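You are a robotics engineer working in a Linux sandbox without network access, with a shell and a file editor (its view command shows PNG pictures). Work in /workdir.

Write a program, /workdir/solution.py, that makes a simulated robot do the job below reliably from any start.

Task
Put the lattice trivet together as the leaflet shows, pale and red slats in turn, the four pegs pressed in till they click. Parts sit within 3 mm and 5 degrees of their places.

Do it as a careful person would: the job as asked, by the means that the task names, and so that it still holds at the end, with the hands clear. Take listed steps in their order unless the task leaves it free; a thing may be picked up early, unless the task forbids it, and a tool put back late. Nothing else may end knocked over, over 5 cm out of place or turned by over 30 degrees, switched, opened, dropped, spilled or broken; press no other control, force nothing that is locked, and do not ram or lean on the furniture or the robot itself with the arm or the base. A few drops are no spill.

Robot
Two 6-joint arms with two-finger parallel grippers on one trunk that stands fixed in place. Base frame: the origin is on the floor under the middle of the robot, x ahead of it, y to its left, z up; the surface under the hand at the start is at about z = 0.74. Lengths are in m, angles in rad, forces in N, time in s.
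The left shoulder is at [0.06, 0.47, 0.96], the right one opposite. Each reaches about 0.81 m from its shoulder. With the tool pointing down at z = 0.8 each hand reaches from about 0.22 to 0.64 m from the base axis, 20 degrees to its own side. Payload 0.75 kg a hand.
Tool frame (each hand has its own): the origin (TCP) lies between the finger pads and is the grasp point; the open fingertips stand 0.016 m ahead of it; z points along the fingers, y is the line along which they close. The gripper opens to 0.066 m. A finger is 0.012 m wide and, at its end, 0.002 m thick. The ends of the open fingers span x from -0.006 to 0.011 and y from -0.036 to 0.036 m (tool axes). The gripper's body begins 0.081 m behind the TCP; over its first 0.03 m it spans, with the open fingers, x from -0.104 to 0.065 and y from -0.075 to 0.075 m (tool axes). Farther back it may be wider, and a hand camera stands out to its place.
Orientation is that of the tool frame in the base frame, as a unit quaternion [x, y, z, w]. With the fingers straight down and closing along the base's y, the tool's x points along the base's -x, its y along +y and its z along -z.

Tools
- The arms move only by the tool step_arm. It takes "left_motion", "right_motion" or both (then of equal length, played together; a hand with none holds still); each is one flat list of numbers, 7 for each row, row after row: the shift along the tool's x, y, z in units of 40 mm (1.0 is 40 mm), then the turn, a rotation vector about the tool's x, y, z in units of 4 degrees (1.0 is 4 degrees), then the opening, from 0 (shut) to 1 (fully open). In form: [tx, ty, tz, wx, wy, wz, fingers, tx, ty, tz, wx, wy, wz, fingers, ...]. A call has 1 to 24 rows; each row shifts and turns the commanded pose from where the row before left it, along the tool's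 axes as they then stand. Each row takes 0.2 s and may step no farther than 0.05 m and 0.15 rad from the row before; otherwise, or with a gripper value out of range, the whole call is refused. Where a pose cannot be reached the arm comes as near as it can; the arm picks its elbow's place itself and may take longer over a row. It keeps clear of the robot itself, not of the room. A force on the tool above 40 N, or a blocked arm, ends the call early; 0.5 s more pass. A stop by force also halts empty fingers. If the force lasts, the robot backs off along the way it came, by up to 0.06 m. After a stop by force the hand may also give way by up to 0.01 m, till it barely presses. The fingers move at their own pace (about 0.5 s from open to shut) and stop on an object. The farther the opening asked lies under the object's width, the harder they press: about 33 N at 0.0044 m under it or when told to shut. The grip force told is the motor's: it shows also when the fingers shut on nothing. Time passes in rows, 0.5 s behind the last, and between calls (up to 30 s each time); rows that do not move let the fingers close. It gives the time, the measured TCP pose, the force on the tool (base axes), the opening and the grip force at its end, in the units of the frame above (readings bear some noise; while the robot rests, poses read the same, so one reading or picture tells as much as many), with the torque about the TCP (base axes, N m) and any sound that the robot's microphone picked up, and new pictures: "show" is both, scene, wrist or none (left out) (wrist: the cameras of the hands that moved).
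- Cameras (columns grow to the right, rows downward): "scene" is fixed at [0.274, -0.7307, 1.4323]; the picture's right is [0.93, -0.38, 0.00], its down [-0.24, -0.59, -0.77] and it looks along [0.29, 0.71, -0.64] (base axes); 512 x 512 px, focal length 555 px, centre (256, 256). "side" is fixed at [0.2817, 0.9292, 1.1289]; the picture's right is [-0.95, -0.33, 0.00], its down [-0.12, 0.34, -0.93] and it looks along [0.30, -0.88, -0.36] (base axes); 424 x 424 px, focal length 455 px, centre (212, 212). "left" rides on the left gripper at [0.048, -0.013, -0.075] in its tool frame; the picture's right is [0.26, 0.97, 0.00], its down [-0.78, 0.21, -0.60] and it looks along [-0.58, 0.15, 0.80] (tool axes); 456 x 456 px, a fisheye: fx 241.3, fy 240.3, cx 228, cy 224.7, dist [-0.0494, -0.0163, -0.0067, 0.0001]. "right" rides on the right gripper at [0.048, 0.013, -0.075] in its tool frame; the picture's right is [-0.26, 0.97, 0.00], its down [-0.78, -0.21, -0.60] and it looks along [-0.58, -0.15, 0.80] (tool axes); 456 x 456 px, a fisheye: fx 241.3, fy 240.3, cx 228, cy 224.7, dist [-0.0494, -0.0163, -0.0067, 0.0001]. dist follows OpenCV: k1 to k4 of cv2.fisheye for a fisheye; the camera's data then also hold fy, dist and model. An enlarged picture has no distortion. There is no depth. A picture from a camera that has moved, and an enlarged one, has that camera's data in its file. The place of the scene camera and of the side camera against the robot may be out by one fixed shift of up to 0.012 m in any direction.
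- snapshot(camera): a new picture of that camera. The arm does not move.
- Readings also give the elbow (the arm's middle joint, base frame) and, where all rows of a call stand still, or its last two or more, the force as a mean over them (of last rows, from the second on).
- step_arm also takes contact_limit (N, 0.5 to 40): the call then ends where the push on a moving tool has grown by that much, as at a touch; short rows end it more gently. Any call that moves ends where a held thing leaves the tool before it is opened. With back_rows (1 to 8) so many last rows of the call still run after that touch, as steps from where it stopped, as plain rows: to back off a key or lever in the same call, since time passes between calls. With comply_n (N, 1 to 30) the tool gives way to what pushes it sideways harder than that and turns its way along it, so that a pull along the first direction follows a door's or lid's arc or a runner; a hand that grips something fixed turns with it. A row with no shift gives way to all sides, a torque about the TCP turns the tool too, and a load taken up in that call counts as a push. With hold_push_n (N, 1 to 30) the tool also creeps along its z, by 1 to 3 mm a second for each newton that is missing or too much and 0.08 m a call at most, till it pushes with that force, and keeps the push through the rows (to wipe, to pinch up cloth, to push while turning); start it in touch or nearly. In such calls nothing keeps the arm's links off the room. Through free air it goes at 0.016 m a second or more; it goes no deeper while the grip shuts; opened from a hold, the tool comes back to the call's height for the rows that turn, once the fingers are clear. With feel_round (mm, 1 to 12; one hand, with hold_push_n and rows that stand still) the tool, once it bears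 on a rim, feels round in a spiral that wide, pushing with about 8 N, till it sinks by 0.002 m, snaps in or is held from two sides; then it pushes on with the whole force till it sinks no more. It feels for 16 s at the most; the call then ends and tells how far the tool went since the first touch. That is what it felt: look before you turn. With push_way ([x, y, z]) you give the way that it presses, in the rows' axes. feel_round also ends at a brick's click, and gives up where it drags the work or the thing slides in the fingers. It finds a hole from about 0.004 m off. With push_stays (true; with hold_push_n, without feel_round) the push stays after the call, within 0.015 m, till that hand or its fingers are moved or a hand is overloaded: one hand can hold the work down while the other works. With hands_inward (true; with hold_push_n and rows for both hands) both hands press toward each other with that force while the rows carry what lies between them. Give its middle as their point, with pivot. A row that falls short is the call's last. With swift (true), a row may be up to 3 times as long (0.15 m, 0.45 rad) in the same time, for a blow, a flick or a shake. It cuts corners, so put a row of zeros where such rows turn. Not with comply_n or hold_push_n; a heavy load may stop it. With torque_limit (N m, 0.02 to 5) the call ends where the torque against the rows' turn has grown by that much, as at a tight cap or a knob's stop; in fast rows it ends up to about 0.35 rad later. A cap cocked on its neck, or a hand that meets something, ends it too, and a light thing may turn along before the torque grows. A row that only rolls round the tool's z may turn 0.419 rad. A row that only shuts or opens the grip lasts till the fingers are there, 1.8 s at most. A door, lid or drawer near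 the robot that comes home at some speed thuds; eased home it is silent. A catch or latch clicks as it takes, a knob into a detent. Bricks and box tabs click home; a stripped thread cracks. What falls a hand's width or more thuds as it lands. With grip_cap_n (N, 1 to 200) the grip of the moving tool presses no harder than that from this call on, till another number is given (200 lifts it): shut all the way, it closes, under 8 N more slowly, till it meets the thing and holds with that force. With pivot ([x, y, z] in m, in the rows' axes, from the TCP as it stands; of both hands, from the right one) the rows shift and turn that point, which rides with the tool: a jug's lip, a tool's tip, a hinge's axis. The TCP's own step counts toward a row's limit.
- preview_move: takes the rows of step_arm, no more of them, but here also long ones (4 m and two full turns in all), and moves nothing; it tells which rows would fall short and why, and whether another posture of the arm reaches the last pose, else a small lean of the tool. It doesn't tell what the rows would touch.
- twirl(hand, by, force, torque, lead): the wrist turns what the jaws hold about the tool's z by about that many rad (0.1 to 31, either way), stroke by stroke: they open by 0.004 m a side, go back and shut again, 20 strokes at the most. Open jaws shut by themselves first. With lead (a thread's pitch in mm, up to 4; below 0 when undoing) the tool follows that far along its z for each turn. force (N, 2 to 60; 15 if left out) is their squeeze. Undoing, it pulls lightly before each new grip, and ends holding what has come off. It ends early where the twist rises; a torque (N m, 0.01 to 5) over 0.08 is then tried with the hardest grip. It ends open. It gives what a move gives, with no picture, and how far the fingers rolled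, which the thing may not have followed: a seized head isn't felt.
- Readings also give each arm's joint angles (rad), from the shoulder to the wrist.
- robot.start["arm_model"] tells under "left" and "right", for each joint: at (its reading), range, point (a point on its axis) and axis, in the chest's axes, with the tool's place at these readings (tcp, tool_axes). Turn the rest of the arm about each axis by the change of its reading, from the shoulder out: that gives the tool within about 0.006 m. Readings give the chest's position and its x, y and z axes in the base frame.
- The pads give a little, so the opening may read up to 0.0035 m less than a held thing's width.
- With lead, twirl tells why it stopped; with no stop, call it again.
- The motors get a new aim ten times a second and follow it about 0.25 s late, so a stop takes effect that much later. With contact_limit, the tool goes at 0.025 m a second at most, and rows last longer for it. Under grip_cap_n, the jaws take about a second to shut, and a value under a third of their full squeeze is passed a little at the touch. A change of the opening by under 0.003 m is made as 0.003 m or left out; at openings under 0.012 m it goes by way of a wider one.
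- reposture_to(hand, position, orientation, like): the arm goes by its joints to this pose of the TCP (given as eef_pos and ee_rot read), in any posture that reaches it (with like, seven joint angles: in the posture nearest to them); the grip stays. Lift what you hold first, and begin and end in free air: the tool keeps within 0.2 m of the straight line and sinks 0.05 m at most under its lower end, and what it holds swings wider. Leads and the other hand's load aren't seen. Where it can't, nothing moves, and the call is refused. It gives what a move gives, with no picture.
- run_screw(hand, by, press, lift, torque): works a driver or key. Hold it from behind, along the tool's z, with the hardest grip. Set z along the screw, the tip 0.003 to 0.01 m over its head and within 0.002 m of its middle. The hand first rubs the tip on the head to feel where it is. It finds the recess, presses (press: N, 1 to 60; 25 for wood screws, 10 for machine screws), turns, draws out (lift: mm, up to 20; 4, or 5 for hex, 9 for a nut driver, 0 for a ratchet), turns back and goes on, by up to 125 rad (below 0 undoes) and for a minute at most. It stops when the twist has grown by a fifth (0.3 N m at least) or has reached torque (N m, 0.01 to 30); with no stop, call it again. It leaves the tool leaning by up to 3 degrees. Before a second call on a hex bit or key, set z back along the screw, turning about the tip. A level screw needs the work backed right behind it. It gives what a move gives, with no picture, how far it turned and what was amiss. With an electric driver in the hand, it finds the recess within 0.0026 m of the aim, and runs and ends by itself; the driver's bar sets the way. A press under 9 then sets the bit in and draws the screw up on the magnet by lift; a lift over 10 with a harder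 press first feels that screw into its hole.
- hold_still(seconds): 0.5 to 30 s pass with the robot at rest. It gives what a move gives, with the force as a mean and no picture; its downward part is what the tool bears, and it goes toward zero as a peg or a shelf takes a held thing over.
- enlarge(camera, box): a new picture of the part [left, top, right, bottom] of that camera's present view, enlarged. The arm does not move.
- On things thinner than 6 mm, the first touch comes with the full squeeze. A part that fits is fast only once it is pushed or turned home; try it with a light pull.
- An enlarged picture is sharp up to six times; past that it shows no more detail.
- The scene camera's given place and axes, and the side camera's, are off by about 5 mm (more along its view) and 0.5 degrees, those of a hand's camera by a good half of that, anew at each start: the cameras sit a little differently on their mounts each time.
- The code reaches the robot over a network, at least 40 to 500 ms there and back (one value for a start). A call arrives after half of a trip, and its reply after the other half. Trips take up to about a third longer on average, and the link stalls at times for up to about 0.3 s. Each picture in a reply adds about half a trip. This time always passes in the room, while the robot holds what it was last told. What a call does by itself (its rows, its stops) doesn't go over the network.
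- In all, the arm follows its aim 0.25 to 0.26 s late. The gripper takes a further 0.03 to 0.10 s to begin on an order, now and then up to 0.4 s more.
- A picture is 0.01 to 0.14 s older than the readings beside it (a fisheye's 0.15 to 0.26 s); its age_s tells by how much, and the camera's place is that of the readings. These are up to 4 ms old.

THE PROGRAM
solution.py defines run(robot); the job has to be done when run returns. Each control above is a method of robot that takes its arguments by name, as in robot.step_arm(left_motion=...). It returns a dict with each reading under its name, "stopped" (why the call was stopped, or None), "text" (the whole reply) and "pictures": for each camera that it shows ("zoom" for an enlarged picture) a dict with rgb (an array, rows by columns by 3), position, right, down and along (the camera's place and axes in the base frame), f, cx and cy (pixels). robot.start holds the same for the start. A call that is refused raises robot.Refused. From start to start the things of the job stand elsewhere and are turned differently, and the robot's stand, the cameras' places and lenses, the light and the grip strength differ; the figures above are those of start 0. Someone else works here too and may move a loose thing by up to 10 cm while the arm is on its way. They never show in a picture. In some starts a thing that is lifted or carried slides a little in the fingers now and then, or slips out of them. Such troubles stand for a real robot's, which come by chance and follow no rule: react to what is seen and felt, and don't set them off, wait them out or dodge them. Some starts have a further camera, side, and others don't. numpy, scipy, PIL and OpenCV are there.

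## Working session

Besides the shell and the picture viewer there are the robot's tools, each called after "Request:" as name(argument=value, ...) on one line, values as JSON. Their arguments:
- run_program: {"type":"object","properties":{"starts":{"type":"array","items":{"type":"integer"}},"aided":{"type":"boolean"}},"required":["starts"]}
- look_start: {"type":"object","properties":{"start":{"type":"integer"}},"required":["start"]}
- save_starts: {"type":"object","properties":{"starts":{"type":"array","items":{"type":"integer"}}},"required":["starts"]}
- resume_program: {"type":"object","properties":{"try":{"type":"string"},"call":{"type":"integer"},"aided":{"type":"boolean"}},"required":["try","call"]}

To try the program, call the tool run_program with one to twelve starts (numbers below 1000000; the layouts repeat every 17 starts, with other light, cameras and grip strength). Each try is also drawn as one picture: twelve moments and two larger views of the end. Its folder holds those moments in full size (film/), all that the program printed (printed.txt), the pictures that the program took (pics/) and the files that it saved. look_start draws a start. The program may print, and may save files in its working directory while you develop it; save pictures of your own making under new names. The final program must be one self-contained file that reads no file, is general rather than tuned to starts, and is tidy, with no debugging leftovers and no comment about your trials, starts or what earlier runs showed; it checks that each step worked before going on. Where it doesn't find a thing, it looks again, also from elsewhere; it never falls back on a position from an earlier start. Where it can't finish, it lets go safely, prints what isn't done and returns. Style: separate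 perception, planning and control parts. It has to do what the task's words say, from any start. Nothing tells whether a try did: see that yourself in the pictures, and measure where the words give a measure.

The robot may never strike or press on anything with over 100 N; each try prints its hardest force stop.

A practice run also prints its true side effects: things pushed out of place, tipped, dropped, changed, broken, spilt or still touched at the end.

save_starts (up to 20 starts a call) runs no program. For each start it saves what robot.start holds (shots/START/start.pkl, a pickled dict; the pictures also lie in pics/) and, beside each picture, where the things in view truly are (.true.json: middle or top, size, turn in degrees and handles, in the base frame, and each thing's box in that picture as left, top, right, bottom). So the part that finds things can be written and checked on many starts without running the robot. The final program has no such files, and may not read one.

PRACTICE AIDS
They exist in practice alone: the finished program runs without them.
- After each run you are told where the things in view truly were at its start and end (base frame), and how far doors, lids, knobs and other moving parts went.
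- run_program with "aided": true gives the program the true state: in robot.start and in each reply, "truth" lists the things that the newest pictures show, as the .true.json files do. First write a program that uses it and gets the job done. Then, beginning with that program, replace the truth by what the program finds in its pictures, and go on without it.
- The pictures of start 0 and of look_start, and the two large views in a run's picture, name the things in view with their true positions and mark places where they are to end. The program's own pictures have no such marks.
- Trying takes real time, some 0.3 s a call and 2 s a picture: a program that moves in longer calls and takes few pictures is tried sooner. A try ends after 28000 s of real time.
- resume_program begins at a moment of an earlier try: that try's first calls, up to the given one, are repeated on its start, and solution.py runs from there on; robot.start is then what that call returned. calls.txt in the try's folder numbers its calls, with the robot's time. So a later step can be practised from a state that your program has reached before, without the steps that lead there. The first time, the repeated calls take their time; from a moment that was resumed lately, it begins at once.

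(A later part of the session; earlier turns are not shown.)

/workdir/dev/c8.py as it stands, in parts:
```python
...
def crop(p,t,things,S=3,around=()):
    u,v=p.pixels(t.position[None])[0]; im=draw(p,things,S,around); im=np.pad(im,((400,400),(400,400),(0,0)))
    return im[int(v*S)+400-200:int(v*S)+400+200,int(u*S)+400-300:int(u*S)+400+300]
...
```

Request:
run_program(starts=[112,113,114,115,116,117,118,119,120,121,122,123])

```text
start 112: the program ran to its end; ended at 2161 s after 958 calls; force stops 0; side effects: none; picture: runs/048_start112/film.png
truly, at the start (base frame, m): trivet frame middle [0.503, 0.001, 0.752], turned 17.0 degrees; long dark runner middle [0.517, 0.203, 0.76], turned -4.0 degrees; long dark runner middle [0.552, 0.239, 0.76], turned -2.0 degrees; long dark runner middle [0.523, 0.291, 0.76], turned -4.0 degrees; pale slat middle [0.487, -0.33, 0.763], turned -93.0 degrees; red slat middle [0.547, -0.318, 0.763], turned -102.0 degrees; pale slat middle [0.392, -0.247, 0.763], turned -114.0 degrees; red slat middle [0.595, -0.298, 0.763], turned -90.0 degrees; pale slat middle [0.552, -0.187, 0.763], turned -170.0 degrees; end bar middle [0.541, 0.34, 0.756], turned -94.0 degrees; end bar middle [0.708, -0.309, 0.756], turned -59.0 degrees; brass peg middle [0.47, 0.471, 0.747], turned 84.0 degrees; brass peg middle [0.526, 0.365, 0.757], turned -116.0 degrees; brass peg middle [0.665, 0.446, 0.747], turned -47.0 degrees; brass peg middle [0.553, 0.474, 0.747], turned -134.0 degrees; runner board middle [0.538, 0.298, 0.759], turned -94.0 degrees
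truly, at the end (base frame, m): trivet frame middle [0.378, -0.003, 0.752], turned -15.0 degrees; long dark runner middle [0.378, -0.003, 0.755], turned 165.0 degrees; long dark runner middle [0.367, -0.046, 0.755], turned -15.0 degrees; long dark runner middle [0.389, 0.041, 0.755], turned 165.0 degrees; pale slat middle [0.461, -0.024, 0.761], turned 76.0 degrees; red slat middle [0.337, 0.008, 0.761], turned 76.0 degrees; pale slat middle [0.295, 0.019, 0.761], turned -104.0 degrees; red slat middle [0.42, -0.013, 0.761], turned -104.0 degrees; pale slat middle [0.378, -0.003, 0.761], turned -104.0 degrees; end bar middle [0.253, 0.03, 0.771], turned -14.0 degrees; end bar middle [0.504, -0.036, 0.771], turned -15.0 degrees; brass peg middle [0.521, 0.03, 0.77], turned -174.0 degrees; brass peg middle [0.236, -0.036, 0.77], turned -104.0 degrees; brass peg middle [0.487, -0.101, 0.77], turned -149.0 degrees; brass peg middle [0.27, 0.096, 0.77], turned 18.0 degrees; runner board middle [0.538, 0.298, 0.759], turned -94.0 degrees
Trying again: the red slat lies the other way up.
Trying again: no end bar is in sight.
The trivet is put together.

start 113: the program ran to its end; ended at 2074 s after 860 calls; force stops 0; side effects: none; picture: runs/048_start113/film.png
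truly, at the start (base frame, m): trivet frame middle [0.49, -0.058, 0.752], turned -173.0 degrees; long dark runner middle [0.535, 0.151, 0.76], turned 0.0 degrees; long dark runner middle [0.535, 0.195, 0.76], turned 0.0 degrees; long dark runner middle [0.535, 0.239, 0.76], turned 0.0 degrees; pale slat middle [0.353, -0.325, 0.746], turned 83.0 degrees; red slat middle [0.544, -0.35, 0.763], turned -93.0 degrees; pale slat middle [0.452, -0.345, 0.763], turned -93.0 degrees; red slat middle [0.59, -0.352, 0.763], turned -93.0 degrees; pale slat middle [0.503, -0.317, 0.763], turned -107.0 degrees; end bar middle [0.533, 0.294, 0.756], turned 89.0 degrees; end bar middle [0.674, -0.401, 0.756], turned 161.0 degrees; brass peg middle [0.414, 0.306, 0.757], turned -23.0 degrees; brass peg middle [0.543, 0.12, 0.752], turned -80.0 degrees; brass peg middle [0.707, 0.404, 0.747], turned -81.0 degrees; brass peg middle [0.579, 0.427, 0.747], turned -64.0 degrees; runner board middle [0.55, 0.247, 0.759], turned -90.0 degrees
truly, at the end (base frame, m): trivet frame middle [0.367, -0.01, 0.752], turned 150.0 degrees; long dark runner middle [0.367, -0.01, 0.755], turned -30.0 degrees; long dark runner middle [0.345, -0.049, 0.755], turned -30.0 degrees; long dark runner middle [0.39, 0.029, 0.755], turned -30.0 degrees; pale slat middle [0.293, 0.033, 0.761], turned -120.0 degrees; red slat middle [0.405, -0.032, 0.761], turned 60.0 degrees; pale slat middle [0.441, -0.054, 0.761], turned 60.0 degrees; red slat middle [0.33, 0.011, 0.761], turned 60.0 degrees; pale slat middle [0.367, -0.011, 0.761], turned 60.0 degrees; end bar middle [0.255, 0.055, 0.771], turned 150.0 degrees; end bar middle [0.48, -0.075, 0.771], turned 150.0 degrees; brass peg middle [0.289,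 0.114, 0.77], turned 15.0 degrees; brass peg middle [0.446, -0.134, 0.769], turned 134.0 degrees; brass peg middle [0.221, -0.004, 0.769], turned -146.0 degrees; brass peg middle [0.514, -0.016, 0.769], turned 134.0 degrees; slat board middle [0.541, -0.35, 0.745], turned -93.0 degrees
The trivet is put together.

start 114: the program ran to its end; ended at 2210 s after 924 calls; force stops 0; side effects: none; picture: runs/048_start114/film.png
truly, at the start (base frame, m): trivet frame middle [0.458, -0.063, 0.752], turned -88.0 degrees; long dark runner middle [0.535, 0.151, 0.76], turned 0.0 degrees; long dark runner middle [0.535, 0.195, 0.76], turned 0.0 degrees; long dark runner middle [0.535, 0.239, 0.76], turned 0.0 degrees; pale slat middle [0.406, -0.364, 0.763], turned -87.0 degrees; red slat middle [0.544, -0.357, 0.763], turned -87.0 degrees; pale slat middle [0.452, -0.361, 0.763], turned -87.0 degrees; red slat middle [0.59, -0.354, 0.763], turned -87.0 degrees; pale slat middle [0.498, -0.359, 0.763], turned -87.0 degrees; end bar middle [0.55, 0.289, 0.756], turned -90.0 degrees; end bar middle [0.635, -0.265, 0.756], turned -173.0 degrees; brass peg middle [0.362, 0.348, 0.747], turned 158.0 degrees; brass peg middle [0.701, 0.307, 0.757], turned -113.0 degrees; brass peg middle [0.657, 0.386, 0.747], turned -93.0 degrees; brass peg middle [0.549, 0.395, 0.747], turned -30.0 degrees; runner board middle [0.55, 0.247, 0.759], turned -90.0 degrees
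truly, at the end (base frame, m): trivet frame middle [0.344, -0.052, 0.752], turned -82.0 degrees; long dark runner middle [0.299, -0.058, 0.755], turned -81.0 degrees; long dark runner middle [0.388, -0.045, 0.755], turned -82.0 degrees; long dark runner middle [0.344, -0.051, 0.755], turned -82.0 degrees; pale slat middle [0.344, -0.051, 0.761], turned -172.0 degrees; red slat middle [0.35, -0.094, 0.761], turned -172.0 degrees; pale slat middle [0.331, 0.034, 0.761], turned -172.0 degrees; red slat middle [0.337, -0.009, 0.761], turned 8.0 degrees; pale slat middle [0.357, -0.136, 0.761], turned -172.0 degrees; end bar middle [0.325, 0.077, 0.771], turned -82.0 degrees; end bar middle [0.362, -0.181, 0.771], turned -81.0 degrees; brass peg middle [0.258, 0.067, 0.769], turned 24.0 degrees; brass peg middle [0.43, -0.171, 0.77], turned 144.0 degrees; brass peg middle [0.296, -0.19, 0.77], turned -5.0 degrees; brass peg middle [0.392, 0.087, 0.769], turned 55.0 degrees; slat board middle [0.541, -0.357, 0.745], turned -87.0 degrees
Trying again: the runner has left the left hand.
The trivet is put together.

start 115: the program ran to its end; ended at 2242 s after 847 calls; force stops 0; side effects: none; picture: runs/048_start115/film.png
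truly, at the start (base frame, m): trivet frame middle [0.539, -0.046, 0.752], turned -11.0 degrees; long dark runner middle [0.568, 0.183, 0.76], turned 175.0 degrees; long dark runner middle [0.535, 0.245, 0.76], turned 0.0 degrees; long dark runner middle [0.535, 0.289, 0.76], turned 0.0 degrees; pale slat middle [0.381, -0.279, 0.762], turned 137.0 degrees; red slat middle [0.55, -0.278, 0.763], turned 102.0 degrees; pale slat middle [0.458, -0.31, 0.763], turned -90.0 degrees; red slat middle [0.596, -0.31, 0.763], turned -90.0 degrees; pale slat middle [0.504, -0.31, 0.763], turned -90.0 degrees; end bar middle [0.55, 0.339, 0.756], turned -90.0 degrees; end bar middle [0.719, -0.363, 0.755], turned -71.0 degrees; brass peg middle [0.394, 0.393, 0.757], turned 145.0 degrees; brass peg middle [0.528, 0.426, 0.747], turned -173.0 degrees; brass peg middle [0.675, 0.393, 0.757], turned -64.0 degrees; brass peg middle [0.589, 0.457, 0.747], turned 83.0 degrees; runner board middle [0.55, 0.297, 0.759], turned -90.0 degrees
truly, at the end (base frame, m): trivet frame middle [0.396, -0.01, 0.752], turned -44.0 degrees; long dark runner middle [0.427, 0.022, 0.755], turned 136.0 degrees; long dark runner middle [0.396, -0.01, 0.755], turned -44.0 degrees; long dark runner middle [0.365, -0.043, 0.755], turned -44.0 degrees; pale slat middle [0.334, 0.049, 0.761], turned 46.0 degrees; red slat middle [0.427, -0.04, 0.761], turned 46.0 degrees; pale slat middle [0.396, -0.01, 0.761], turned 46.0 degrees; red slat middle [0.365, 0.019, 0.761], turned -134.0 degrees; pale slat middle [0.458, -0.07, 0.761], turned -134.0 degrees; end bar middle [0.302, 0.08, 0.771], turned 137.0 degrees; end bar middle [0.489, -0.1, 0.771], turned -44.0 degrees; brass peg middle [0.349,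 0.129, 0.769], turned 18.0 degrees; brass peg middle [0.443, -0.149, 0.769], turned -45.0 degrees; brass peg middle [0.537, -0.051, 0.77], turned 153.0 degrees; brass peg middle [0.255, 0.031, 0.769], turned 91.0 degrees; yellow t-shirt middle [0.669, -0.535, 0.775], its own corners (two of the hem, then the upper outer ends) [[0.589, -0.53, 0.742], [0.664, -0.512, 0.741], [0.686, -0.633, 0.741], [0.609, -0.462, 0.743]], the middle of its top edge [0.761, -0.587, 0.742], 17% lying open
Trying again: the peg sits askew in the fingers.
The trivet is put together.

start 116: the program ran to its end; ended at 2343 s after 1089 calls; force stops 0; side effects: none; picture: runs/048_start116/film.png
truly, at the start (base frame, m): trivet frame middle [0.494, -0.069, 0.752], turned 4.0 degrees; long dark runner middle [0.535, 0.151, 0.76], turned 0.0 degrees; long dark runner middle [0.535, 0.195, 0.76], turned 0.0 degrees; long dark runner middle [0.535, 0.239, 0.76], turned 0.0 degrees; pale slat middle [0.401, -0.331, 0.763], turned -89.0 degrees; red slat middle [0.539, -0.33, 0.763], turned -89.0 degrees; pale slat middle [0.447, -0.331, 0.763], turned -89.0 degrees; red slat middle [0.616, -0.379, 0.763], turned 84.0 degrees; pale slat middle [0.496, -0.41, 0.763], turned -74.0 degrees; end bar middle [0.55, 0.289, 0.756], turned -90.0 degrees; end bar middle [0.708, -0.369, 0.755], turned -151.0 degrees; brass peg middle [0.411, 0.305, 0.757], turned -50.0 degrees; brass peg middle [0.52, 0.345, 0.77], turned 90.0 degrees; brass peg middle [0.556, 0.414, 0.747], turned -20.0 degrees; brass peg middle [0.643, 0.38, 0.747], turned -158.0 degrees; slat board middle [0.536, -0.33, 0.745], turned -89.0 degrees
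truly, at the end (base frame, m): trivet frame middle [0.405, -0.068, 0.752], turned -18.0 degrees; long dark runner middle [0.419, -0.025, 0.755], turned -18.0 degrees; long dark runner middle [0.405, -0.067, 0.755], turned -18.0 degrees; long dark runner middle [0.391, -0.11, 0.755], turned -18.0 degrees; pale slat middle [0.487, -0.093, 0.761], turned 72.0 degrees; red slat middle [0.446, -0.081, 0.761], turned 72.0 degrees; pale slat middle [0.323, -0.041, 0.761], turned -108.0 degrees; red slat middle [0.364, -0.054, 0.761], turned 72.0 degrees; pale slat middle [0.405, -0.067, 0.761], turned 72.0 degrees; end bar middle [0.28, -0.028, 0.771], turned 162.0 degrees; end bar middle [0.528, -0.108, 0.771], turned 162.0 degrees; brass peg middle [0.302, 0.037, 0.77], turned -140.0 degrees; brass peg middle [0.549, -0.043, 0.77], turned -15.0 degrees; brass peg middle [0.26, -0.092, 0.77], turned 53.0 degrees; brass peg middle [0.507, -0.172, 0.769], turned 133.0 degrees; slat board middle [0.536, -0.33, 0.745], turned -89.0 degrees
Trying again: no way to hand the end bar over.
Trying again: no way to hand the end bar over.
Trying again: the peg sits askew in the fingers.
The trivet is put together.

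start 117: the program ran to its end; ended at 2323 s after 1032 calls; force stops 0; side effects: none; picture: runs/048_start117/film.png
truly, at the start (base frame, m): trivet frame middle [0.565, -0.011, 0.752], turned 156.0 degrees; long dark runner middle [0.585, 0.201, 0.76], turned 0.0 degrees; long dark runner middle [0.585, 0.245, 0.76], turned 0.0 degrees; long dark runner middle [0.585, 0.289, 0.76], turned 0.0 degrees; pale slat middle [0.398, -0.336, 0.753], turned -81.0 degrees; red slat middle [0.618, -0.359, 0.763], turned 93.0 degrees; pale slat middle [0.515, -0.323, 0.763], turned 87.0 degrees; red slat middle [0.649, -0.297, 0.763], turned -90.0 degrees; pale slat middle [0.557, -0.297, 0.763], turned -90.0 degrees; end bar middle [0.6, 0.339, 0.756], turned -90.0 degrees; end bar middle [0.761, -0.336, 0.756], turned 132.0 degrees; brass peg middle [0.406, 0.341, 0.747], turned -7.0 degrees; brass peg middle [0.57, 0.395, 0.77], turned 90.0 degrees; brass peg middle [0.731, 0.386, 0.757], turned 45.0 degrees; brass peg middle [0.681, 0.436, 0.748], turned -158.0 degrees; runner board middle [0.6, 0.297, 0.759], turned -90.0 degrees
truly, at the end (base frame, m): trivet frame middle [0.4, 0.0, 0.752], turned 135.0 degrees; long dark runner middle [0.432, 0.032, 0.755], turned -45.0 degrees; long dark runner middle [0.368, -0.032, 0.755], turned -45.0 degrees; long dark runner middle [0.4, 0.0, 0.755], turned -45.0 degrees; pale slat middle [0.339, 0.06, 0.761], turned 45.0 degrees; red slat middle [0.431, -0.031, 0.761], turned 46.0 degrees; pale slat middle [0.4, 0.0, 0.761], turned 46.0 degrees; red slat middle [0.369, 0.03, 0.761], turned -134.0 degrees; pale slat middle [0.461, -0.061, 0.761], turned -134.0 degrees; end bar middle [0.308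, 0.091, 0.771], turned -45.0 degrees; end bar middle [0.492, -0.091, 0.771], turned -45.0 degrees; brass peg middle [0.356, 0.139, 0.769], turned 46.0 degrees; brass peg middle [0.445, -0.14, 0.77], turned -14.0 degrees; brass peg middle [0.541, -0.043, 0.77], turned 157.0 degrees; brass peg middle [0.26, 0.043, 0.77], turned -122.0 degrees; runner board middle [0.587, 0.301, 0.759], turned -90.0 degrees
Trying again: the runner has left the left hand.
Trying again: the end bar has left the right hand.
Trying again: the end bar does not go into its place.
Trying again: the fingers missed their hold.
Trying again: the peg sits askew in the fingers.
The trivet is put together.

start 118: the program ran to its end; ended at 2284 s after 1015 calls; force stops 0; side effects: none; picture: runs/048_start118/film.png
truly, at the start (base frame, m): trivet frame middle [0.528, -0.031, 0.752], turned -167.0 degrees; long dark runner middle [0.44, 0.15, 0.746], turned 174.0 degrees; long dark runner middle [0.535, 0.245, 0.76], turned 0.0 degrees; long dark runner middle [0.535, 0.289, 0.76], turned 0.0 degrees; pale slat middle [0.415, -0.297, 0.763], turned -90.0 degrees; red slat middle [0.553, -0.297, 0.763], turned -90.0 degrees; pale slat middle [0.461, -0.297, 0.763], turned -90.0 degrees; red slat middle [0.599, -0.297, 0.763], turned -90.0 degrees; pale slat middle [0.517, -0.37, 0.763], turned -94.0 degrees; end bar middle [0.55, 0.339, 0.756], turned -90.0 degrees; end bar middle [0.701, -0.317, 0.756], turned 48.0 degrees; brass peg middle [0.369, 0.318, 0.751], turned -180.0 degrees; brass peg middle [0.69, 0.331, 0.757], turned 169.0 degrees; brass peg middle [0.681, 0.439, 0.758], turned 87.0 degrees; brass peg middle [0.551, 0.446, 0.747], turned 35.0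 degrees; slat board middle [0.55, -0.297, 0.745], turned -90.0 degrees
truly, at the end (base frame, m): trivet frame middle [0.387, 0.0, 0.752], turned 161.0 degrees; long dark runner middle [0.372, -0.043, 0.755], turned 161.0 degrees; long dark runner middle [0.402, 0.042, 0.755], turned -19.0 degrees; long dark runner middle [0.387, -0.001, 0.755], turned -19.0 degrees; pale slat middle [0.469, -0.029, 0.761], turned 71.0 degrees; red slat middle [0.346, 0.013, 0.761], turned -109.0 degrees; pale slat middle [0.387, -0.001, 0.761], turned 71.0 degrees; red slat middle [0.428, -0.015, 0.761], turned -109.0 degrees; pale slat middle [0.306, 0.027, 0.761], turned 71.0 degrees; end bar middle [0.264, 0.042, 0.771], turned 161.0 degrees; end bar middle [0.509, -0.043, 0.771], turned 161.0 degrees; brass peg middle [0.532, 0.021, 0.77], turned 127.0 degrees; brass peg middle [0.487, -0.107, 0.769], turned -128.0 degrees; brass peg middle [0.241, -0.022, 0.77], turned 118.0 degrees; brass peg middle [0.286, 0.106, 0.769], turned -168.0 degrees; yellow t-shirt middle [0.669, -0.535, 0.775], its own corners (two of the hem, then the upper outer ends) [[0.588, -0.53, 0.742], [0.664, -0.512, 0.741], [0.685, -0.633, 0.741], [0.608, -0.462, 0.743]], the middle of its top edge [0.761, -0.587, 0.742], 17% lying open
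Trying again: the pale slat has left the right hand.
Trying again: the pale slat has left the right hand.
Trying again: the peg does not click in.
The trivet is put together.

start 119: the program ran to its end; ended at 2178 s after 871 calls; force stops 0; side effects: none; picture: runs/048_start119/film.png
truly, at the start (base frame, m): trivet frame middle [0.514, 0.015, 0.752], turned -166.0 degrees; long dark runner middle [0.535, 0.201, 0.76], turned 0.0 degrees; long dark runner middle [0.523, 0.256, 0.76], turned 177.0 degrees; long dark runner middle [0.535, 0.289, 0.76], turned 0.0 degrees; pale slat middle [0.409, -0.301, 0.763], turned -88.0 degrees; red slat middle [0.547, -0.296, 0.763], turned -88.0 degrees; pale slat middle [0.727, -0.32, 0.746], turned -90.0 degrees; red slat middle [0.61, -0.308, 0.763], turned 91.0 degrees; pale slat middle [0.501, -0.298, 0.763], turned -88.0 degrees; end bar middle [0.55, 0.339, 0.756], turned -90.0 degrees; end bar middle [0.654, -0.292, 0.756], turned 2.0 degrees; brass peg middle [0.396, 0.437, 0.747], turned 60.0 degrees; brass peg middle [0.52, 0.395, 0.77], turned 90.0 degrees; brass peg middle [0.736, 0.424, 0.747], turned 30.0 degrees; brass peg middle [0.676, 0.434, 0.747], turned 0.0 degrees; runner board middle [0.55, 0.297, 0.759], turned -90.0 degrees
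truly, at the end (base frame, m): trivet frame middle [0.38, -0.006, 0.752], turned 162.0 degrees; long dark runner middle [0.394, 0.036, 0.755], turned -18.0 degrees; long dark runner middle [0.366, -0.049, 0.755], turned 162.0 degrees; long dark runner middle [0.38, -0.007, 0.755], turned 162.0 degrees; pale slat middle [0.38, -0.007, 0.761], turned 72.0 degrees; red slat middle [0.339, 0.006, 0.761], turned 72.0 degrees; pale slat middle [0.461, -0.033, 0.761], turned -108.0 degrees; red slat middle [0.42, -0.02, 0.761], turned 72.0 degrees; pale slat middle [0.298, 0.02, 0.761], turned 72.0 degrees; end bar middle [0.257, 0.035, 0.771], turned -18.0 degrees; end bar middle [0.503, -0.048, 0.771], turned -18.0 degrees; brass peg middle [0.483, -0.112, 0.77], turned -3.0 degrees; brass peg middle [0.236, -0.03, 0.769], turned -97.0 degrees; brass peg middle [0.278, 0.099, 0.77], turned -1.0 degrees; brass peg middle [0.525, 0.018, 0.77], turned 90.0 degrees; runner board middle [0.55, 0.297, 0.759], turned -90.0 degrees
Trying again: no way to hand the pale slat over.
The trivet is put together.

start 120: the program ran to its end; ended at 2459 s after 945 calls; force stops 0; side effects: none; picture: runs/048_start120/film.png
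truly, at the start (base frame, m): trivet frame middle [0.539, -0.002, 0.752], turned 15.0 degrees; long dark runner middle [0.535, 0.201, 0.76], turned 0.0 degrees; long dark runner middle [0.535, 0.245, 0.76], turned 0.0 degrees; long dark runner middle [0.535, 0.289, 0.76], turned 0.0 degrees; pale slat middle [0.4, -0.278, 0.763], turned -95.0 degrees; red slat middle [0.537, -0.29, 0.763], turned -95.0 degrees; pale slat middle [0.446, -0.282, 0.763], turned -95.0 degrees; red slat middle [0.583, -0.295, 0.763], turned -95.0 degrees; pale slat middle [0.486, -0.351, 0.763], turned -80.0 degrees; end bar middle [0.55, 0.339, 0.756], turned -90.0 degrees; end bar middle [0.655, -0.323, 0.756], turned -30.0 degrees; brass peg middle [0.414, 0.38, 0.757], turned -107.0 degrees; brass peg middle [0.52, 0.395, 0.77], turned 90.0 degrees; brass peg middle [0.555, 0.448, 0.747], turned 121.0 degrees; brass peg middle [0.697, 0.379, 0.757], turned -141.0 degrees; runner board middle [0.55, 0.297, 0.759], turned -90.0 degrees
truly, at the end (base frame, m): trivet frame middle [0.375, -0.001, 0.752], turned -35.0 degrees; long dark runner middle [0.375, -0.001, 0.755], turned -35.0 degrees; long dark runner middle [0.35, -0.038, 0.755], turned -35.0 degrees; long dark runner middle [0.401, 0.036, 0.755], turned -35.0 degrees; pale slat middle [0.305, 0.048, 0.761], turned 55.0 degrees; red slat middle [0.41, -0.026, 0.761], turned 55.0 degrees; pale slat middle [0.375, -0.001, 0.761], turned -125.0 degrees; red slat middle [0.34, 0.023, 0.761], turned -125.0 degrees; pale slat middle [0.446, -0.05, 0.761], turned -125.0 degrees; end bar middle [0.482, -0.075, 0.771], turned -35.0 degrees; end bar middle [0.268, 0.073, 0.771], turned -34.0 degrees; brass peg middle [0.307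, 0.129, 0.769], turned 10.0 degrees; brass peg middle [0.443, -0.131, 0.77], turned 69.0 degrees; brass peg middle [0.521, -0.02, 0.77], turned 174.0 degrees; brass peg middle [0.23, 0.017, 0.769], turned 176.0 degrees; yellow t-shirt middle [0.669, -0.535, 0.775], its own corners (two of the hem, then the upper outer ends) [[0.588, -0.53, 0.742], [0.664, -0.512, 0.741], [0.685, -0.633, 0.741], [0.608, -0.462, 0.743]], the middle of its top edge [0.761, -0.587, 0.742], 17% lying open
The trivet is put together.

start 121: the program ran to its end; ended at 2082 s after 978 calls; force stops 0; side effects: none; picture: runs/048_start121/film.png
truly, at the start (base frame, m): trivet frame middle [0.502, 0.071, 0.752], turned 13.0 degrees; long dark runner middle [0.48, 0.239, 0.76], turned -173.0 degrees; long dark runner middle [0.557, 0.305, 0.76], turned 1.0 degrees; long dark runner middle [0.535, 0.339, 0.76], turned 0.0 degrees; pale slat middle [0.381, -0.26, 0.763], turned -103.0 degrees; red slat middle [0.536, -0.23, 0.763], turned -89.0 degrees; pale slat middle [0.444, -0.232, 0.763], turned -89.0 degrees; red slat middle [0.576, -0.188, 0.763], turned 90.0 degrees; pale slat middle [0.49, -0.219, 0.763], turned 106.0 degrees; end bar middle [0.619, 0.392, 0.756], turned -97.0 degrees; end bar middle [0.7, -0.281, 0.756], turned 126.0 degrees; brass peg middle [0.434, 0.369, 0.757], turned -114.0 degrees; brass peg middle [0.52, 0.445, 0.77], turned 90.0 degrees; brass peg middle [0.763, 0.467, 0.747], turned -172.0 degrees; brass peg middle [0.683, 0.447, 0.757], turned -80.0 degrees; runner board middle [0.55, 0.347, 0.759], turned -90.0 degrees
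truly, at the end (base frame, m): trivet frame middle [0.349, 0.025, 0.752], turned -16.0 degrees; long dark runner middle [0.349, 0.025, 0.755], turned 164.0 degrees; long dark runner middle [0.361, 0.068, 0.755], turned -16.0 degrees; long dark runner middle [0.336, -0.018, 0.755], turned 164.0 degrees; pale slat middle [0.349, 0.025, 0.761], turned 74.0 degrees; red slat middle [0.307, 0.037, 0.761], turned -106.0 degrees; pale slat middle [0.431, 0.001, 0.761], turned 74.0 degrees; red slat middle [0.39, 0.013, 0.761], turned 74.0 degrees; pale slat middle [0.266, 0.048, 0.761], turned 74.0 degrees; end bar middle [0.224, 0.061, 0.771], turned 164.0 degrees; end bar middle [0.473, -0.01, 0.771], turned 164.0 degrees; brass peg middle [0.205, -0.005, 0.77], turned 30.0 degrees; brass peg middle [0.243, 0.126, 0.769], turned 90.0 degrees; brass peg middle [0.493, 0.054, 0.77], turned 175.0 degrees; brass peg middle [0.455, -0.076, 0.77], turned 103.0 degrees; runner board middle [0.551, 0.322, 0.759], turned -83.0 degrees
Trying again: the peg sits askew in the fingers.
Trying again: the peg sits askew in the fingers.
The trivet is put together.

start 122: the program ran to its end; ended at 2340 s after 1051 calls; force stops 0; side effects: none; picture: runs/048_start122/film.png
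truly, at the start (base frame, m): trivet frame middle [0.556, 0.058, 0.752], turned -177.0 degrees; long dark runner middle [0.417, 0.2, 0.76], turned 174.0 degrees; long dark runner middle [0.527, 0.242, 0.76], turned -2.0 degrees; long dark runner middle [0.528, 0.286, 0.76], turned -2.0 degrees; pale slat middle [0.376, -0.302, 0.761], turned -68.0 degrees; red slat middle [0.403, -0.159, 0.746], turned 179.0 degrees; pale slat middle [0.577, -0.396, 0.763], turned -4.0 degrees; red slat middle [0.694, -0.263, 0.763], turned 14.0 degrees; pale slat middle [0.507, -0.297, 0.763], turned -90.0 degrees; end bar middle [0.545, 0.335, 0.756], turned -92.0 degrees; end bar middle [0.704, -0.33, 0.756], turned 84.0 degrees; brass peg middle [0.376, 0.376, 0.753], turned 168.0 degrees; brass peg middle [0.517, 0.392, 0.77], turned 88.0 degrees; brass peg middle [0.641, 0.422, 0.752], turned 96.0 degrees; brass peg middle [0.736, 0.39, 0.747], turned 32.0 degrees; slat board middle [0.55, -0.297, 0.745], turned -90.0 degrees
truly, at the end (base frame, m): trivet frame middle [0.374, -0.005, 0.752], turned 165.0 degrees; long dark runner middle [0.363, -0.048, 0.755], turned -15.0 degrees; long dark runner middle [0.386, 0.039, 0.755], turned -15.0 degrees; long dark runner middle [0.375, -0.005, 0.755], turned -15.0 degrees; pale slat middle [0.458, -0.027, 0.761], turned 75.0 degrees; red slat middle [0.333, 0.006, 0.761], turned -105.0 degrees; pale slat middle [0.291, 0.017, 0.761], turned 75.0 degrees; red slat middle [0.416, -0.016, 0.761], turned 75.0 degrees; pale slat middle [0.375, -0.005, 0.761], turned 75.0 degrees; end bar middle [0.248, 0.028, 0.771], turned 165.0 degrees; end bar middle [0.499, -0.038, 0.771], turned 165.0 degrees; brass peg middle [0.482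, -0.104, 0.769], turned 120.0 degrees; brass peg middle [0.231, -0.037, 0.769], turned -167.0 degrees; brass peg middle [0.517, 0.028, 0.77], turned 64.0 degrees; brass peg middle [0.266, 0.094, 0.769], turned -1.0 degrees; yellow t-shirt middle [0.669, -0.535, 0.775], its own corners (two of the hem, then the upper outer ends) [[0.588, -0.53, 0.742], [0.664, -0.512, 0.741], [0.685, -0.633, 0.741], [0.608, -0.462, 0.743]], the middle of its top edge [0.761, -0.587, 0.742], 17% lying open
Trying again: the pale slat is not where it was.
Trying again: the fingers missed their hold.
Trying again: the peg sits askew in the fingers.
Trying again: the peg has left the left hand.
The trivet is put together.

start 123: the program ran to its end; ended at 2025 s after 937 calls; force stops 2, the hardest at 40 N; side effects: none; picture: runs/048_start123/film.png
truly, at the start (base frame, m): trivet frame middle [0.449, 0.009, 0.752], turned 147.0 degrees; long dark runner middle [0.694, 0.285, 0.76], turned -91.0 degrees; long dark runner middle [0.535, 0.245, 0.76], turned 0.0 degrees; long dark runner middle [0.535, 0.289, 0.76], turned 0.0 degrees; pale slat middle [0.415, -0.297, 0.763], turned -90.0 degrees; red slat middle [0.553, -0.297, 0.763], turned -90.0 degrees; pale slat middle [0.461, -0.297, 0.763], turned -90.0 degrees; red slat middle [0.585, -0.27, 0.763], turned 92.0 degrees; pale slat middle [0.506, -0.228, 0.763], turned -93.0 degrees; end bar middle [0.55, 0.339, 0.756], turned -90.0 degrees; end bar middle [0.719, -0.327, 0.756], turned -131.0 degrees; brass peg middle [0.377, 0.396, 0.752], turned -173.0 degrees; brass peg middle [0.455, 0.195, 0.757], turned 79.0 degrees; brass peg middle [0.577, 0.468, 0.747], turned 172.0 degrees; brass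 peg middle [0.545, 0.439, 0.747], turned -26.0 degrees; runner board middle [0.55, 0.297, 0.759], turned -90.0 degrees
truly, at the end (base frame, m): trivet frame middle [0.351, 0.0, 0.752], turned 114.0 degrees; long dark runner middle [0.392, 0.018, 0.755], turned -66.0 degrees; long dark runner middle [0.31, -0.018, 0.755], turned -66.0 degrees; long dark runner middle [0.351, 0.0, 0.755], turned -66.0 degrees; pale slat middle [0.317, 0.079, 0.761], turned 24.0 degrees; red slat middle [0.368, -0.039, 0.761], turned 24.0 degrees; pale slat middle [0.351, 0.0, 0.761], turned -156.0 degrees; red slat middle [0.334, 0.039, 0.761], turned 24.0 degrees; pale slat middle [0.386, -0.079, 0.761], turned -156.0 degrees; end bar middle [0.299, 0.12, 0.771], turned -66.0 degrees; end bar middle [0.404, -0.119, 0.771], turned -66.0 degrees; brass peg middle [0.466, -0.092, 0.769], turned -129.0 degrees; brass peg middle [0.237, 0.092, 0.769], turned 24.0 degrees; brass peg middle [0.341, -0.146, 0.769], turned 143.0 degrees; brass peg middle [0.362, 0.147, 0.769], turned 174.0 degrees; yellow t-shirt middle [0.669, -0.535, 0.775], its own corners (two of the hem, then the upper outer ends) [[0.588, -0.53, 0.742], [0.664, -0.512, 0.741], [0.685, -0.633, 0.741], [0.608, -0.462, 0.743]], the middle of its top edge [0.761, -0.587, 0.742], 17% lying open
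Trying again: the fingers missed their hold.
Trying again: the fingers missed their hold.
The trivet is put together.
```

```bash
cd /workdir; ls runs/048_start112 | head; cat dev/t77.py; grep -l "truly" -r runs/048_start112 2>/dev/null | head; cmp solution.py /tmp/final_048.py && echo same
```

```text
calls.txt
film
film.png
pics
printed.txt
solution.py
import re,numpy as np,sys
T=open(sys.argv[1]).read()
for blk in re.split(r'(?m)^start ',T)[1:]:
    s=blk.split(':')[0]; end=re.search(r'truly, at the end[^:]*: (.*)',blk)[1]
    P=[(m[1].strip(),np.array(eval(m[2]))*1000,float(m[3])) for m in re.finditer(r'([a-z ]+) middle (\[[^\]]*\]), turned (-?[\d.]+)',end)]
    f=[p for p in P if 'frame' in p[0]][0]; a=np.radians(f[2]); R=np.array([[np.cos(a),np.sin(a)],[-np.sin(a),np.cos(a)]])
    W={'long dark runner':([(0,y,755) for y in(-45,0,45)],0),'pale slat':([(x,0,761) for x in(-86,0,86)],90),'red slat':([(x,0,761) for x in(-43,43)],90),'end bar':([(x,0,771) for x in(-130,130)],0),'brass peg':([(x,y,769.5) for x in(-130,130) for y in(-68,68)],None)}
    worst=(0,'');wa=0;used=set()
    for n,c,y in P:
        if n not in W: continue
        l=np.r_[R@(c-f[1])[:2],c[2]]; d=[np.linalg.norm(l-np.array(w)) for w in W[n][0]]; used.add((n,int(np.argmin(d))))
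        worst=max(worst,(round(min(d),1),n))
        if W[n][1] is not None: wa=max(wa,abs((y-f[2]-W[n][1]+90)%180-90))
    print(s,'places',len(used),'worst mm',worst,'worst deg',wa)
same
```

View /workdir/runs/048_start123/film.png

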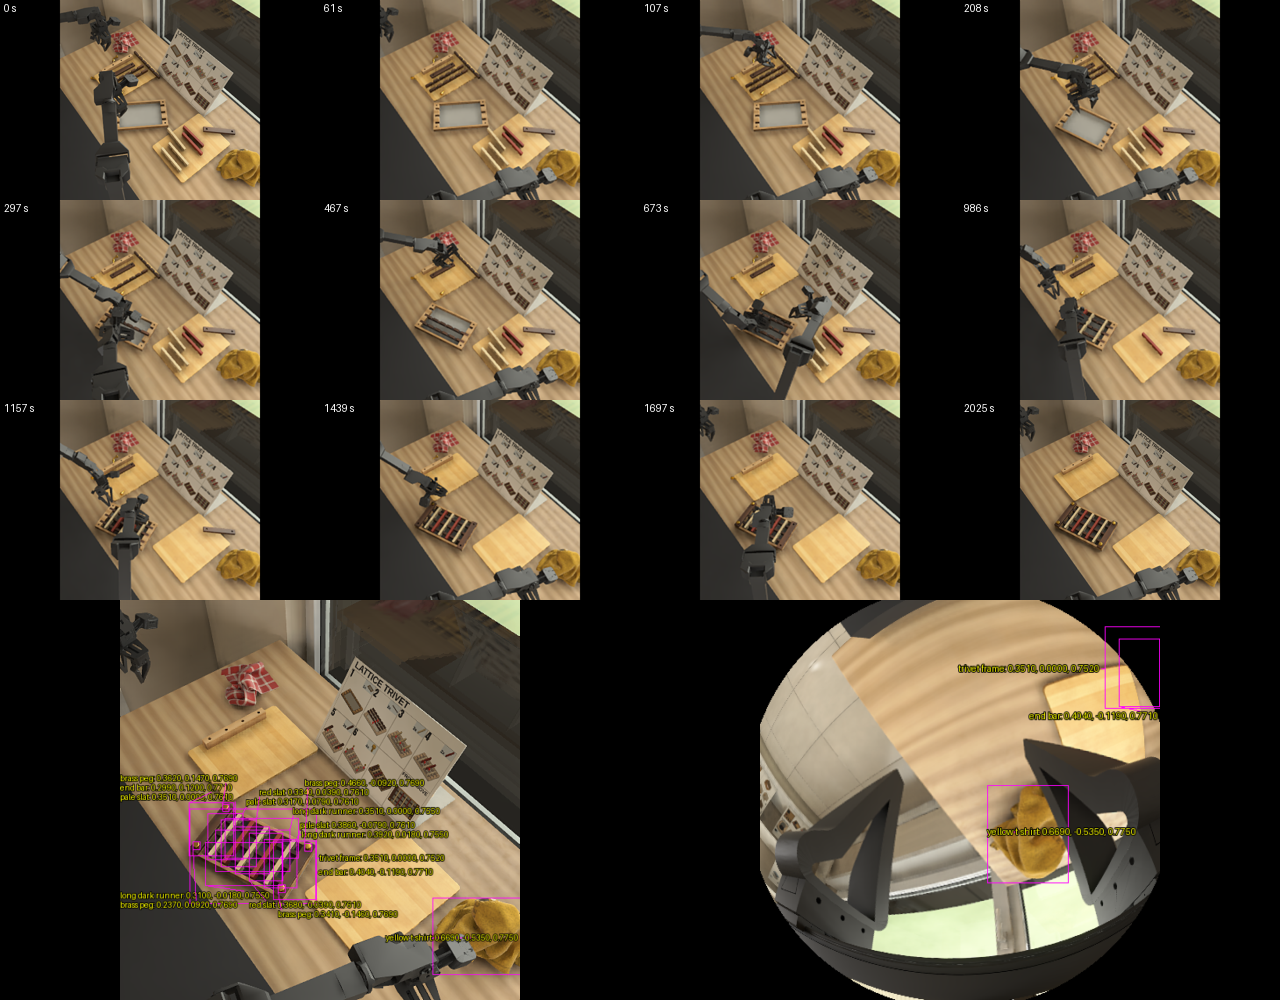

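```bash
cd /workdir; cat > /tmp/m48.py <<'EOF'
import numpy as np
# frame; 3 runners; pale, red, pale, red, pale; 2 end bars (x, y, z in mm, turn); 4 pegs (x, y, z)
D={
112:"378 -3 752 -15;378 -3 755 165;367 -46 755 -15;389 41 755 165;461 -24 761 76;337 8 761 76;295 19 761 -104;420 -13 761 -104;378 -3 761 -104;253 30 771 -14;504 -36 771 -15;521 30 770;236 -36 770;487 -101 770;270 96 770",
113:"367 -10 752 150;367 -10 755 -30;345 -49 755 -30;390 29 755 -30;293 33 761 -120;405 -32 761 60;441 -54 761 60;330 11 761 60;367 -11 761 60;255 55 771 150;480 -75 771 150;289 114 770;446 -134 769;221 -4 769;514 -16 769",
114:"344 -52 752 -82;299 -58 755 -81;388 -45 755 -82;344 -51 755 -82;344 -51 761 -172;350 -94 761 -172;331 34 761 -172;337 -9 761 8;357 -136 761 -172;325 77 771 -82;362 -181 771 -81;258 67 769;430 -171 770;296 -190 770;392 87 769",
115:"396 -10 752 -44;427 22 755 136;396 -10 755 -44;365 -43 755 -44;334 49 761 46;427 -40 761 46;396 -10 761 46;365 19 761 -134;458 -70 761 -134;302 80 771 137;489 -100 771 -44;349 129 769;443 -149 769;537 -51 770;255 31 769",
116:"405 -68 752 -18;419 -25 755 -18;405 -67 755 -18;391 -110 755 -18;487 -93 761 72;446 -81 761 72;323 -41 761 -108;364 -54 761 72;405 -67 761 72;280 -28 771 162;528 -108 771 162;302 37 770;549 -43 770;260 -92 770;507 -172 769",
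117:"400 0 752 135;432 32 755 -45;368 -32 755 -45;400 0 755 -45;339 60 761 45;431 -31 761 46;400 0 761 46;369 30 761 -134;461 -61 761 -134;308 91 771 -45;492 -91 771 -45;356 139 769;445 -140 770;541 -43 770;260 43 770",
118:"387 0 752 161;372 -43 755 161;402 42 755 -19;387 -1 755 -19;469 -29 761 71;346 13 761 -109;387 -1 761 71;428 -15 761 -109;306 27 761 71;264 42 771 161;509 -43 771 161;532 21 770;487 -107 769;241 -22 770;286 106 769",
119:"380 -6 752 162;394 36 755 -18;366 -49 755 162;380 -7 755 162;380 -7 761 72;339 6 761 72;461 -33 761 -108;420 -20 761 72;298 20 761 72;257 35 771 -18;503 -48 771 -18;483 -112 770;236 -30 769;278 99 770;525 18 770",
120:"375 -1 752 -35;375 -1 755 -35;350 -38 755 -35;401 36 755 -35;305 48 761 55;410 -26 761 55;375 -1 761 -125;340 23 761 -125;446 -50 761 -125;482 -75 771 -35;268 73 771 -34;307 129 769;443 -131 770;521 -20 770;230 17 769",
121:"349 25 752 -16;349 25 755 164;361 68 755 -16;336 -18 755 164;349 25 761 74;307 37 761 -106;431 1 761 74;390 13 761 74;266 48 761 74;224 61 771 164;473 -10 771 164;205 -5 770;243 126 769;493 54 770;455 -76 770",
122:"374 -5 752 165;363 -48 755 -15;386 39 755 -15;375 -5 755 -15;458 -27 761 75;333 6 761 -105;291 17 761 75;416 -16 761 75;375 -5 761 75;248 28 771 165;499 -38 771 165;482 -104 769;231 -37 769;517 28 770;266 94 769",
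123:"351 0 752 114;392 18 755 -66;310 -18 755 -66;351 0 755 -66;317 79 761 24;368 -39 761 24;351 0 761 -156;334 39 761 24;386 -79 761 -156;299 120 771 -66;404 -119 771 -66;466 -92 769;237 92 769;341 -146 769;362 147 769"}
N=['trivet frame']+['long dark runner']*3+['pale slat','red slat']*2+['pale slat']+['end bar']*2+['brass peg']*4
with open('/tmp/r48.txt','w') as f:
    for s,t in D.items():
        P=[list(map(float,p.split()))+[0] for p in t.split(';')]
        f.write(f'start {s}: x\ntruly, at the end (m): '+'; '.join(f'{n} middle {[v/1000 for v in p[:3]]}, turned {p[3]} degrees' for n,p in zip(N,P))+'\n')
EOF
python3 /tmp/m48.py; python3 dev/t77.py /tmp/r48.txt; grep -c "has left" runs/048_start*/printed.txt; grep -ic "click" runs/048_start112/calls.txt; grep -h -i "thud" runs/048_start*/calls.txt | wc -l; cmp solution.py runs/048_start123/solution.py && echo "solution.py is the one that ran"
python3 - <<'EOF'
import glob
from PIL import Image
ims=[Image.open(f'/workdir/runs/048_start{s}/film.png').crop((1020,400,1220,600)).resize((360,360),Image.LANCZOS) for s in range(112,124)]
W=Image.new('RGB',(1440,1080))
for k,i in enumerate(ims): W.paste(i,(k%4*360,k//4*360))
W.save('/workdir/pics/ends48.png')
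EOF
```

```text
112 places 14 worst mm (np.float64(1.8), 'brass peg') worst deg 1.0
113 places 14 worst mm (np.float64(1.1), 'pale slat') worst deg 0
114 places 14 worst mm (np.float64(1.6), 'pale slat') worst deg 1.0
115 places 14 worst mm (np.float64(0.9), 'red slat') worst deg 1.0
116 places 14 worst mm (np.float64(1.6), 'pale slat') worst deg 0
117 places 14 worst mm (np.float64(1.4), 'brass peg') worst deg 1.0
118 places 14 worst mm (np.float64(1.2), 'pale slat') worst deg 0
119 places 14 worst mm (np.float64(1.9), 'end bar') worst deg 0
120 places 14 worst mm (np.float64(1.1), 'brass peg') worst deg 1.0
121 places 14 worst mm (np.float64(1.3), 'end bar') worst deg 0
122 places 14 worst mm (np.float64(1.1), 'brass peg') worst deg 0
123 places 14 worst mm (np.float64(1.9), 'brass peg') worst deg 0
runs/048_start112/printed.txt:0
runs/048_start113/printed.txt:0
runs/048_start114/printed.txt:1
runs/048_start115/printed.txt:0
runs/048_start116/printed.txt:0
runs/048_start117/printed.txt:2
runs/048_start118/printed.txt:2
runs/048_start119/printed.txt:0
runs/048_start120/printed.txt:0
runs/048_start121/printed.txt:0
runs/048_start122/printed.txt:1
runs/048_start123/printed.txt:0
0
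0
solution.py is the one that ran
```

View /workdir/pics/ends48.png

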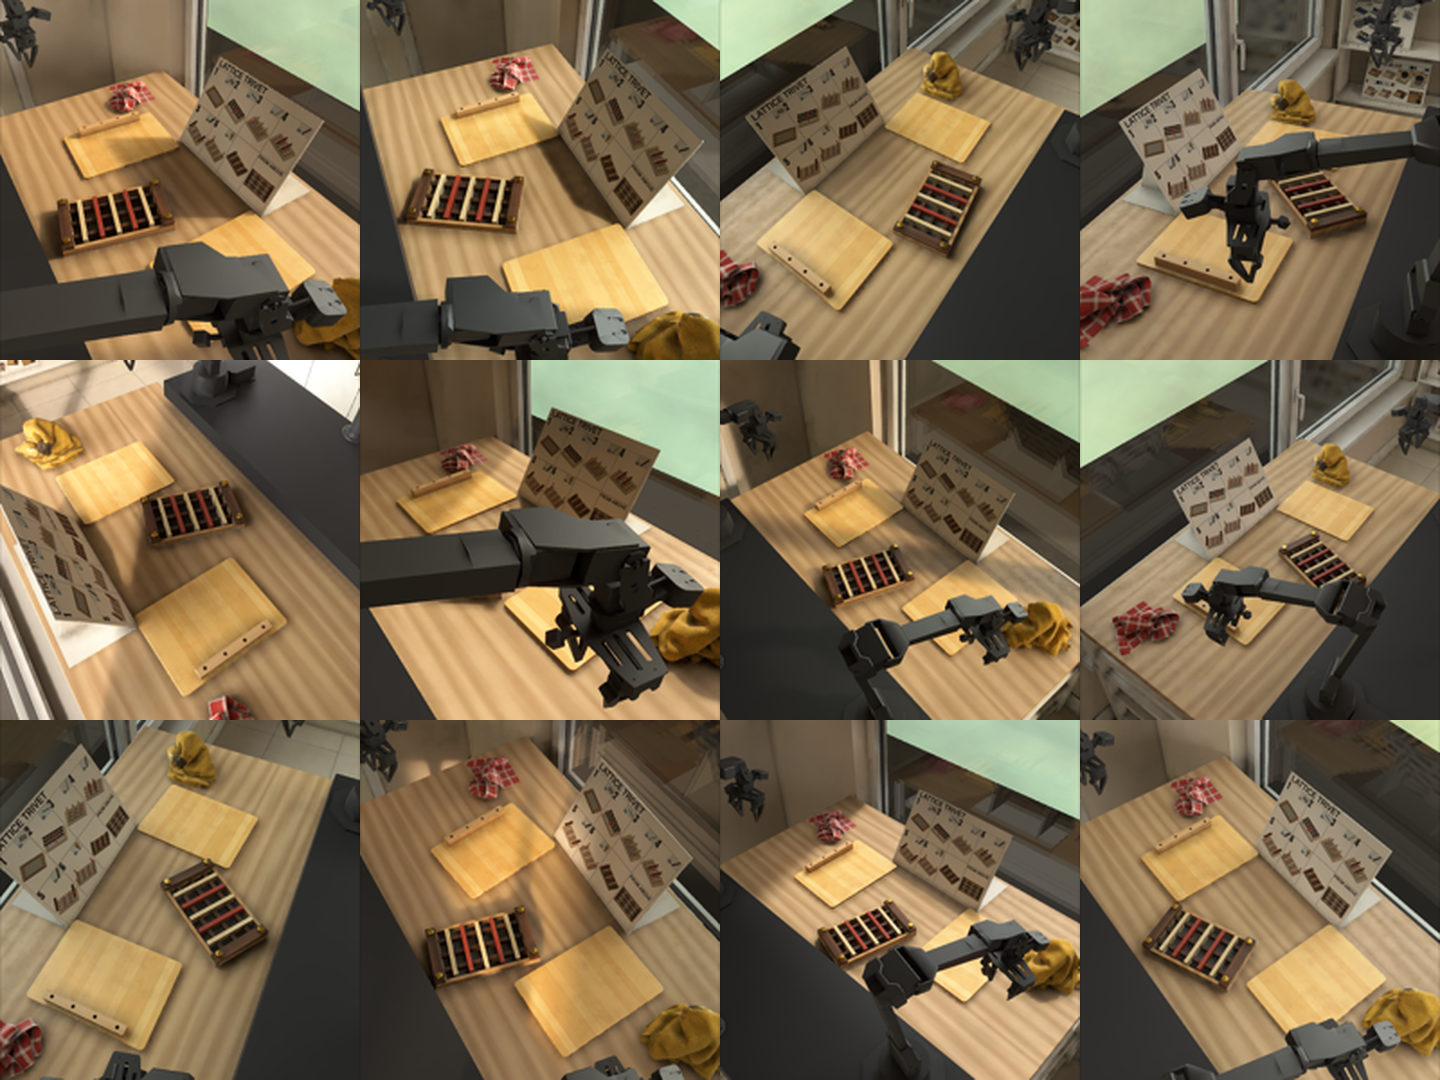

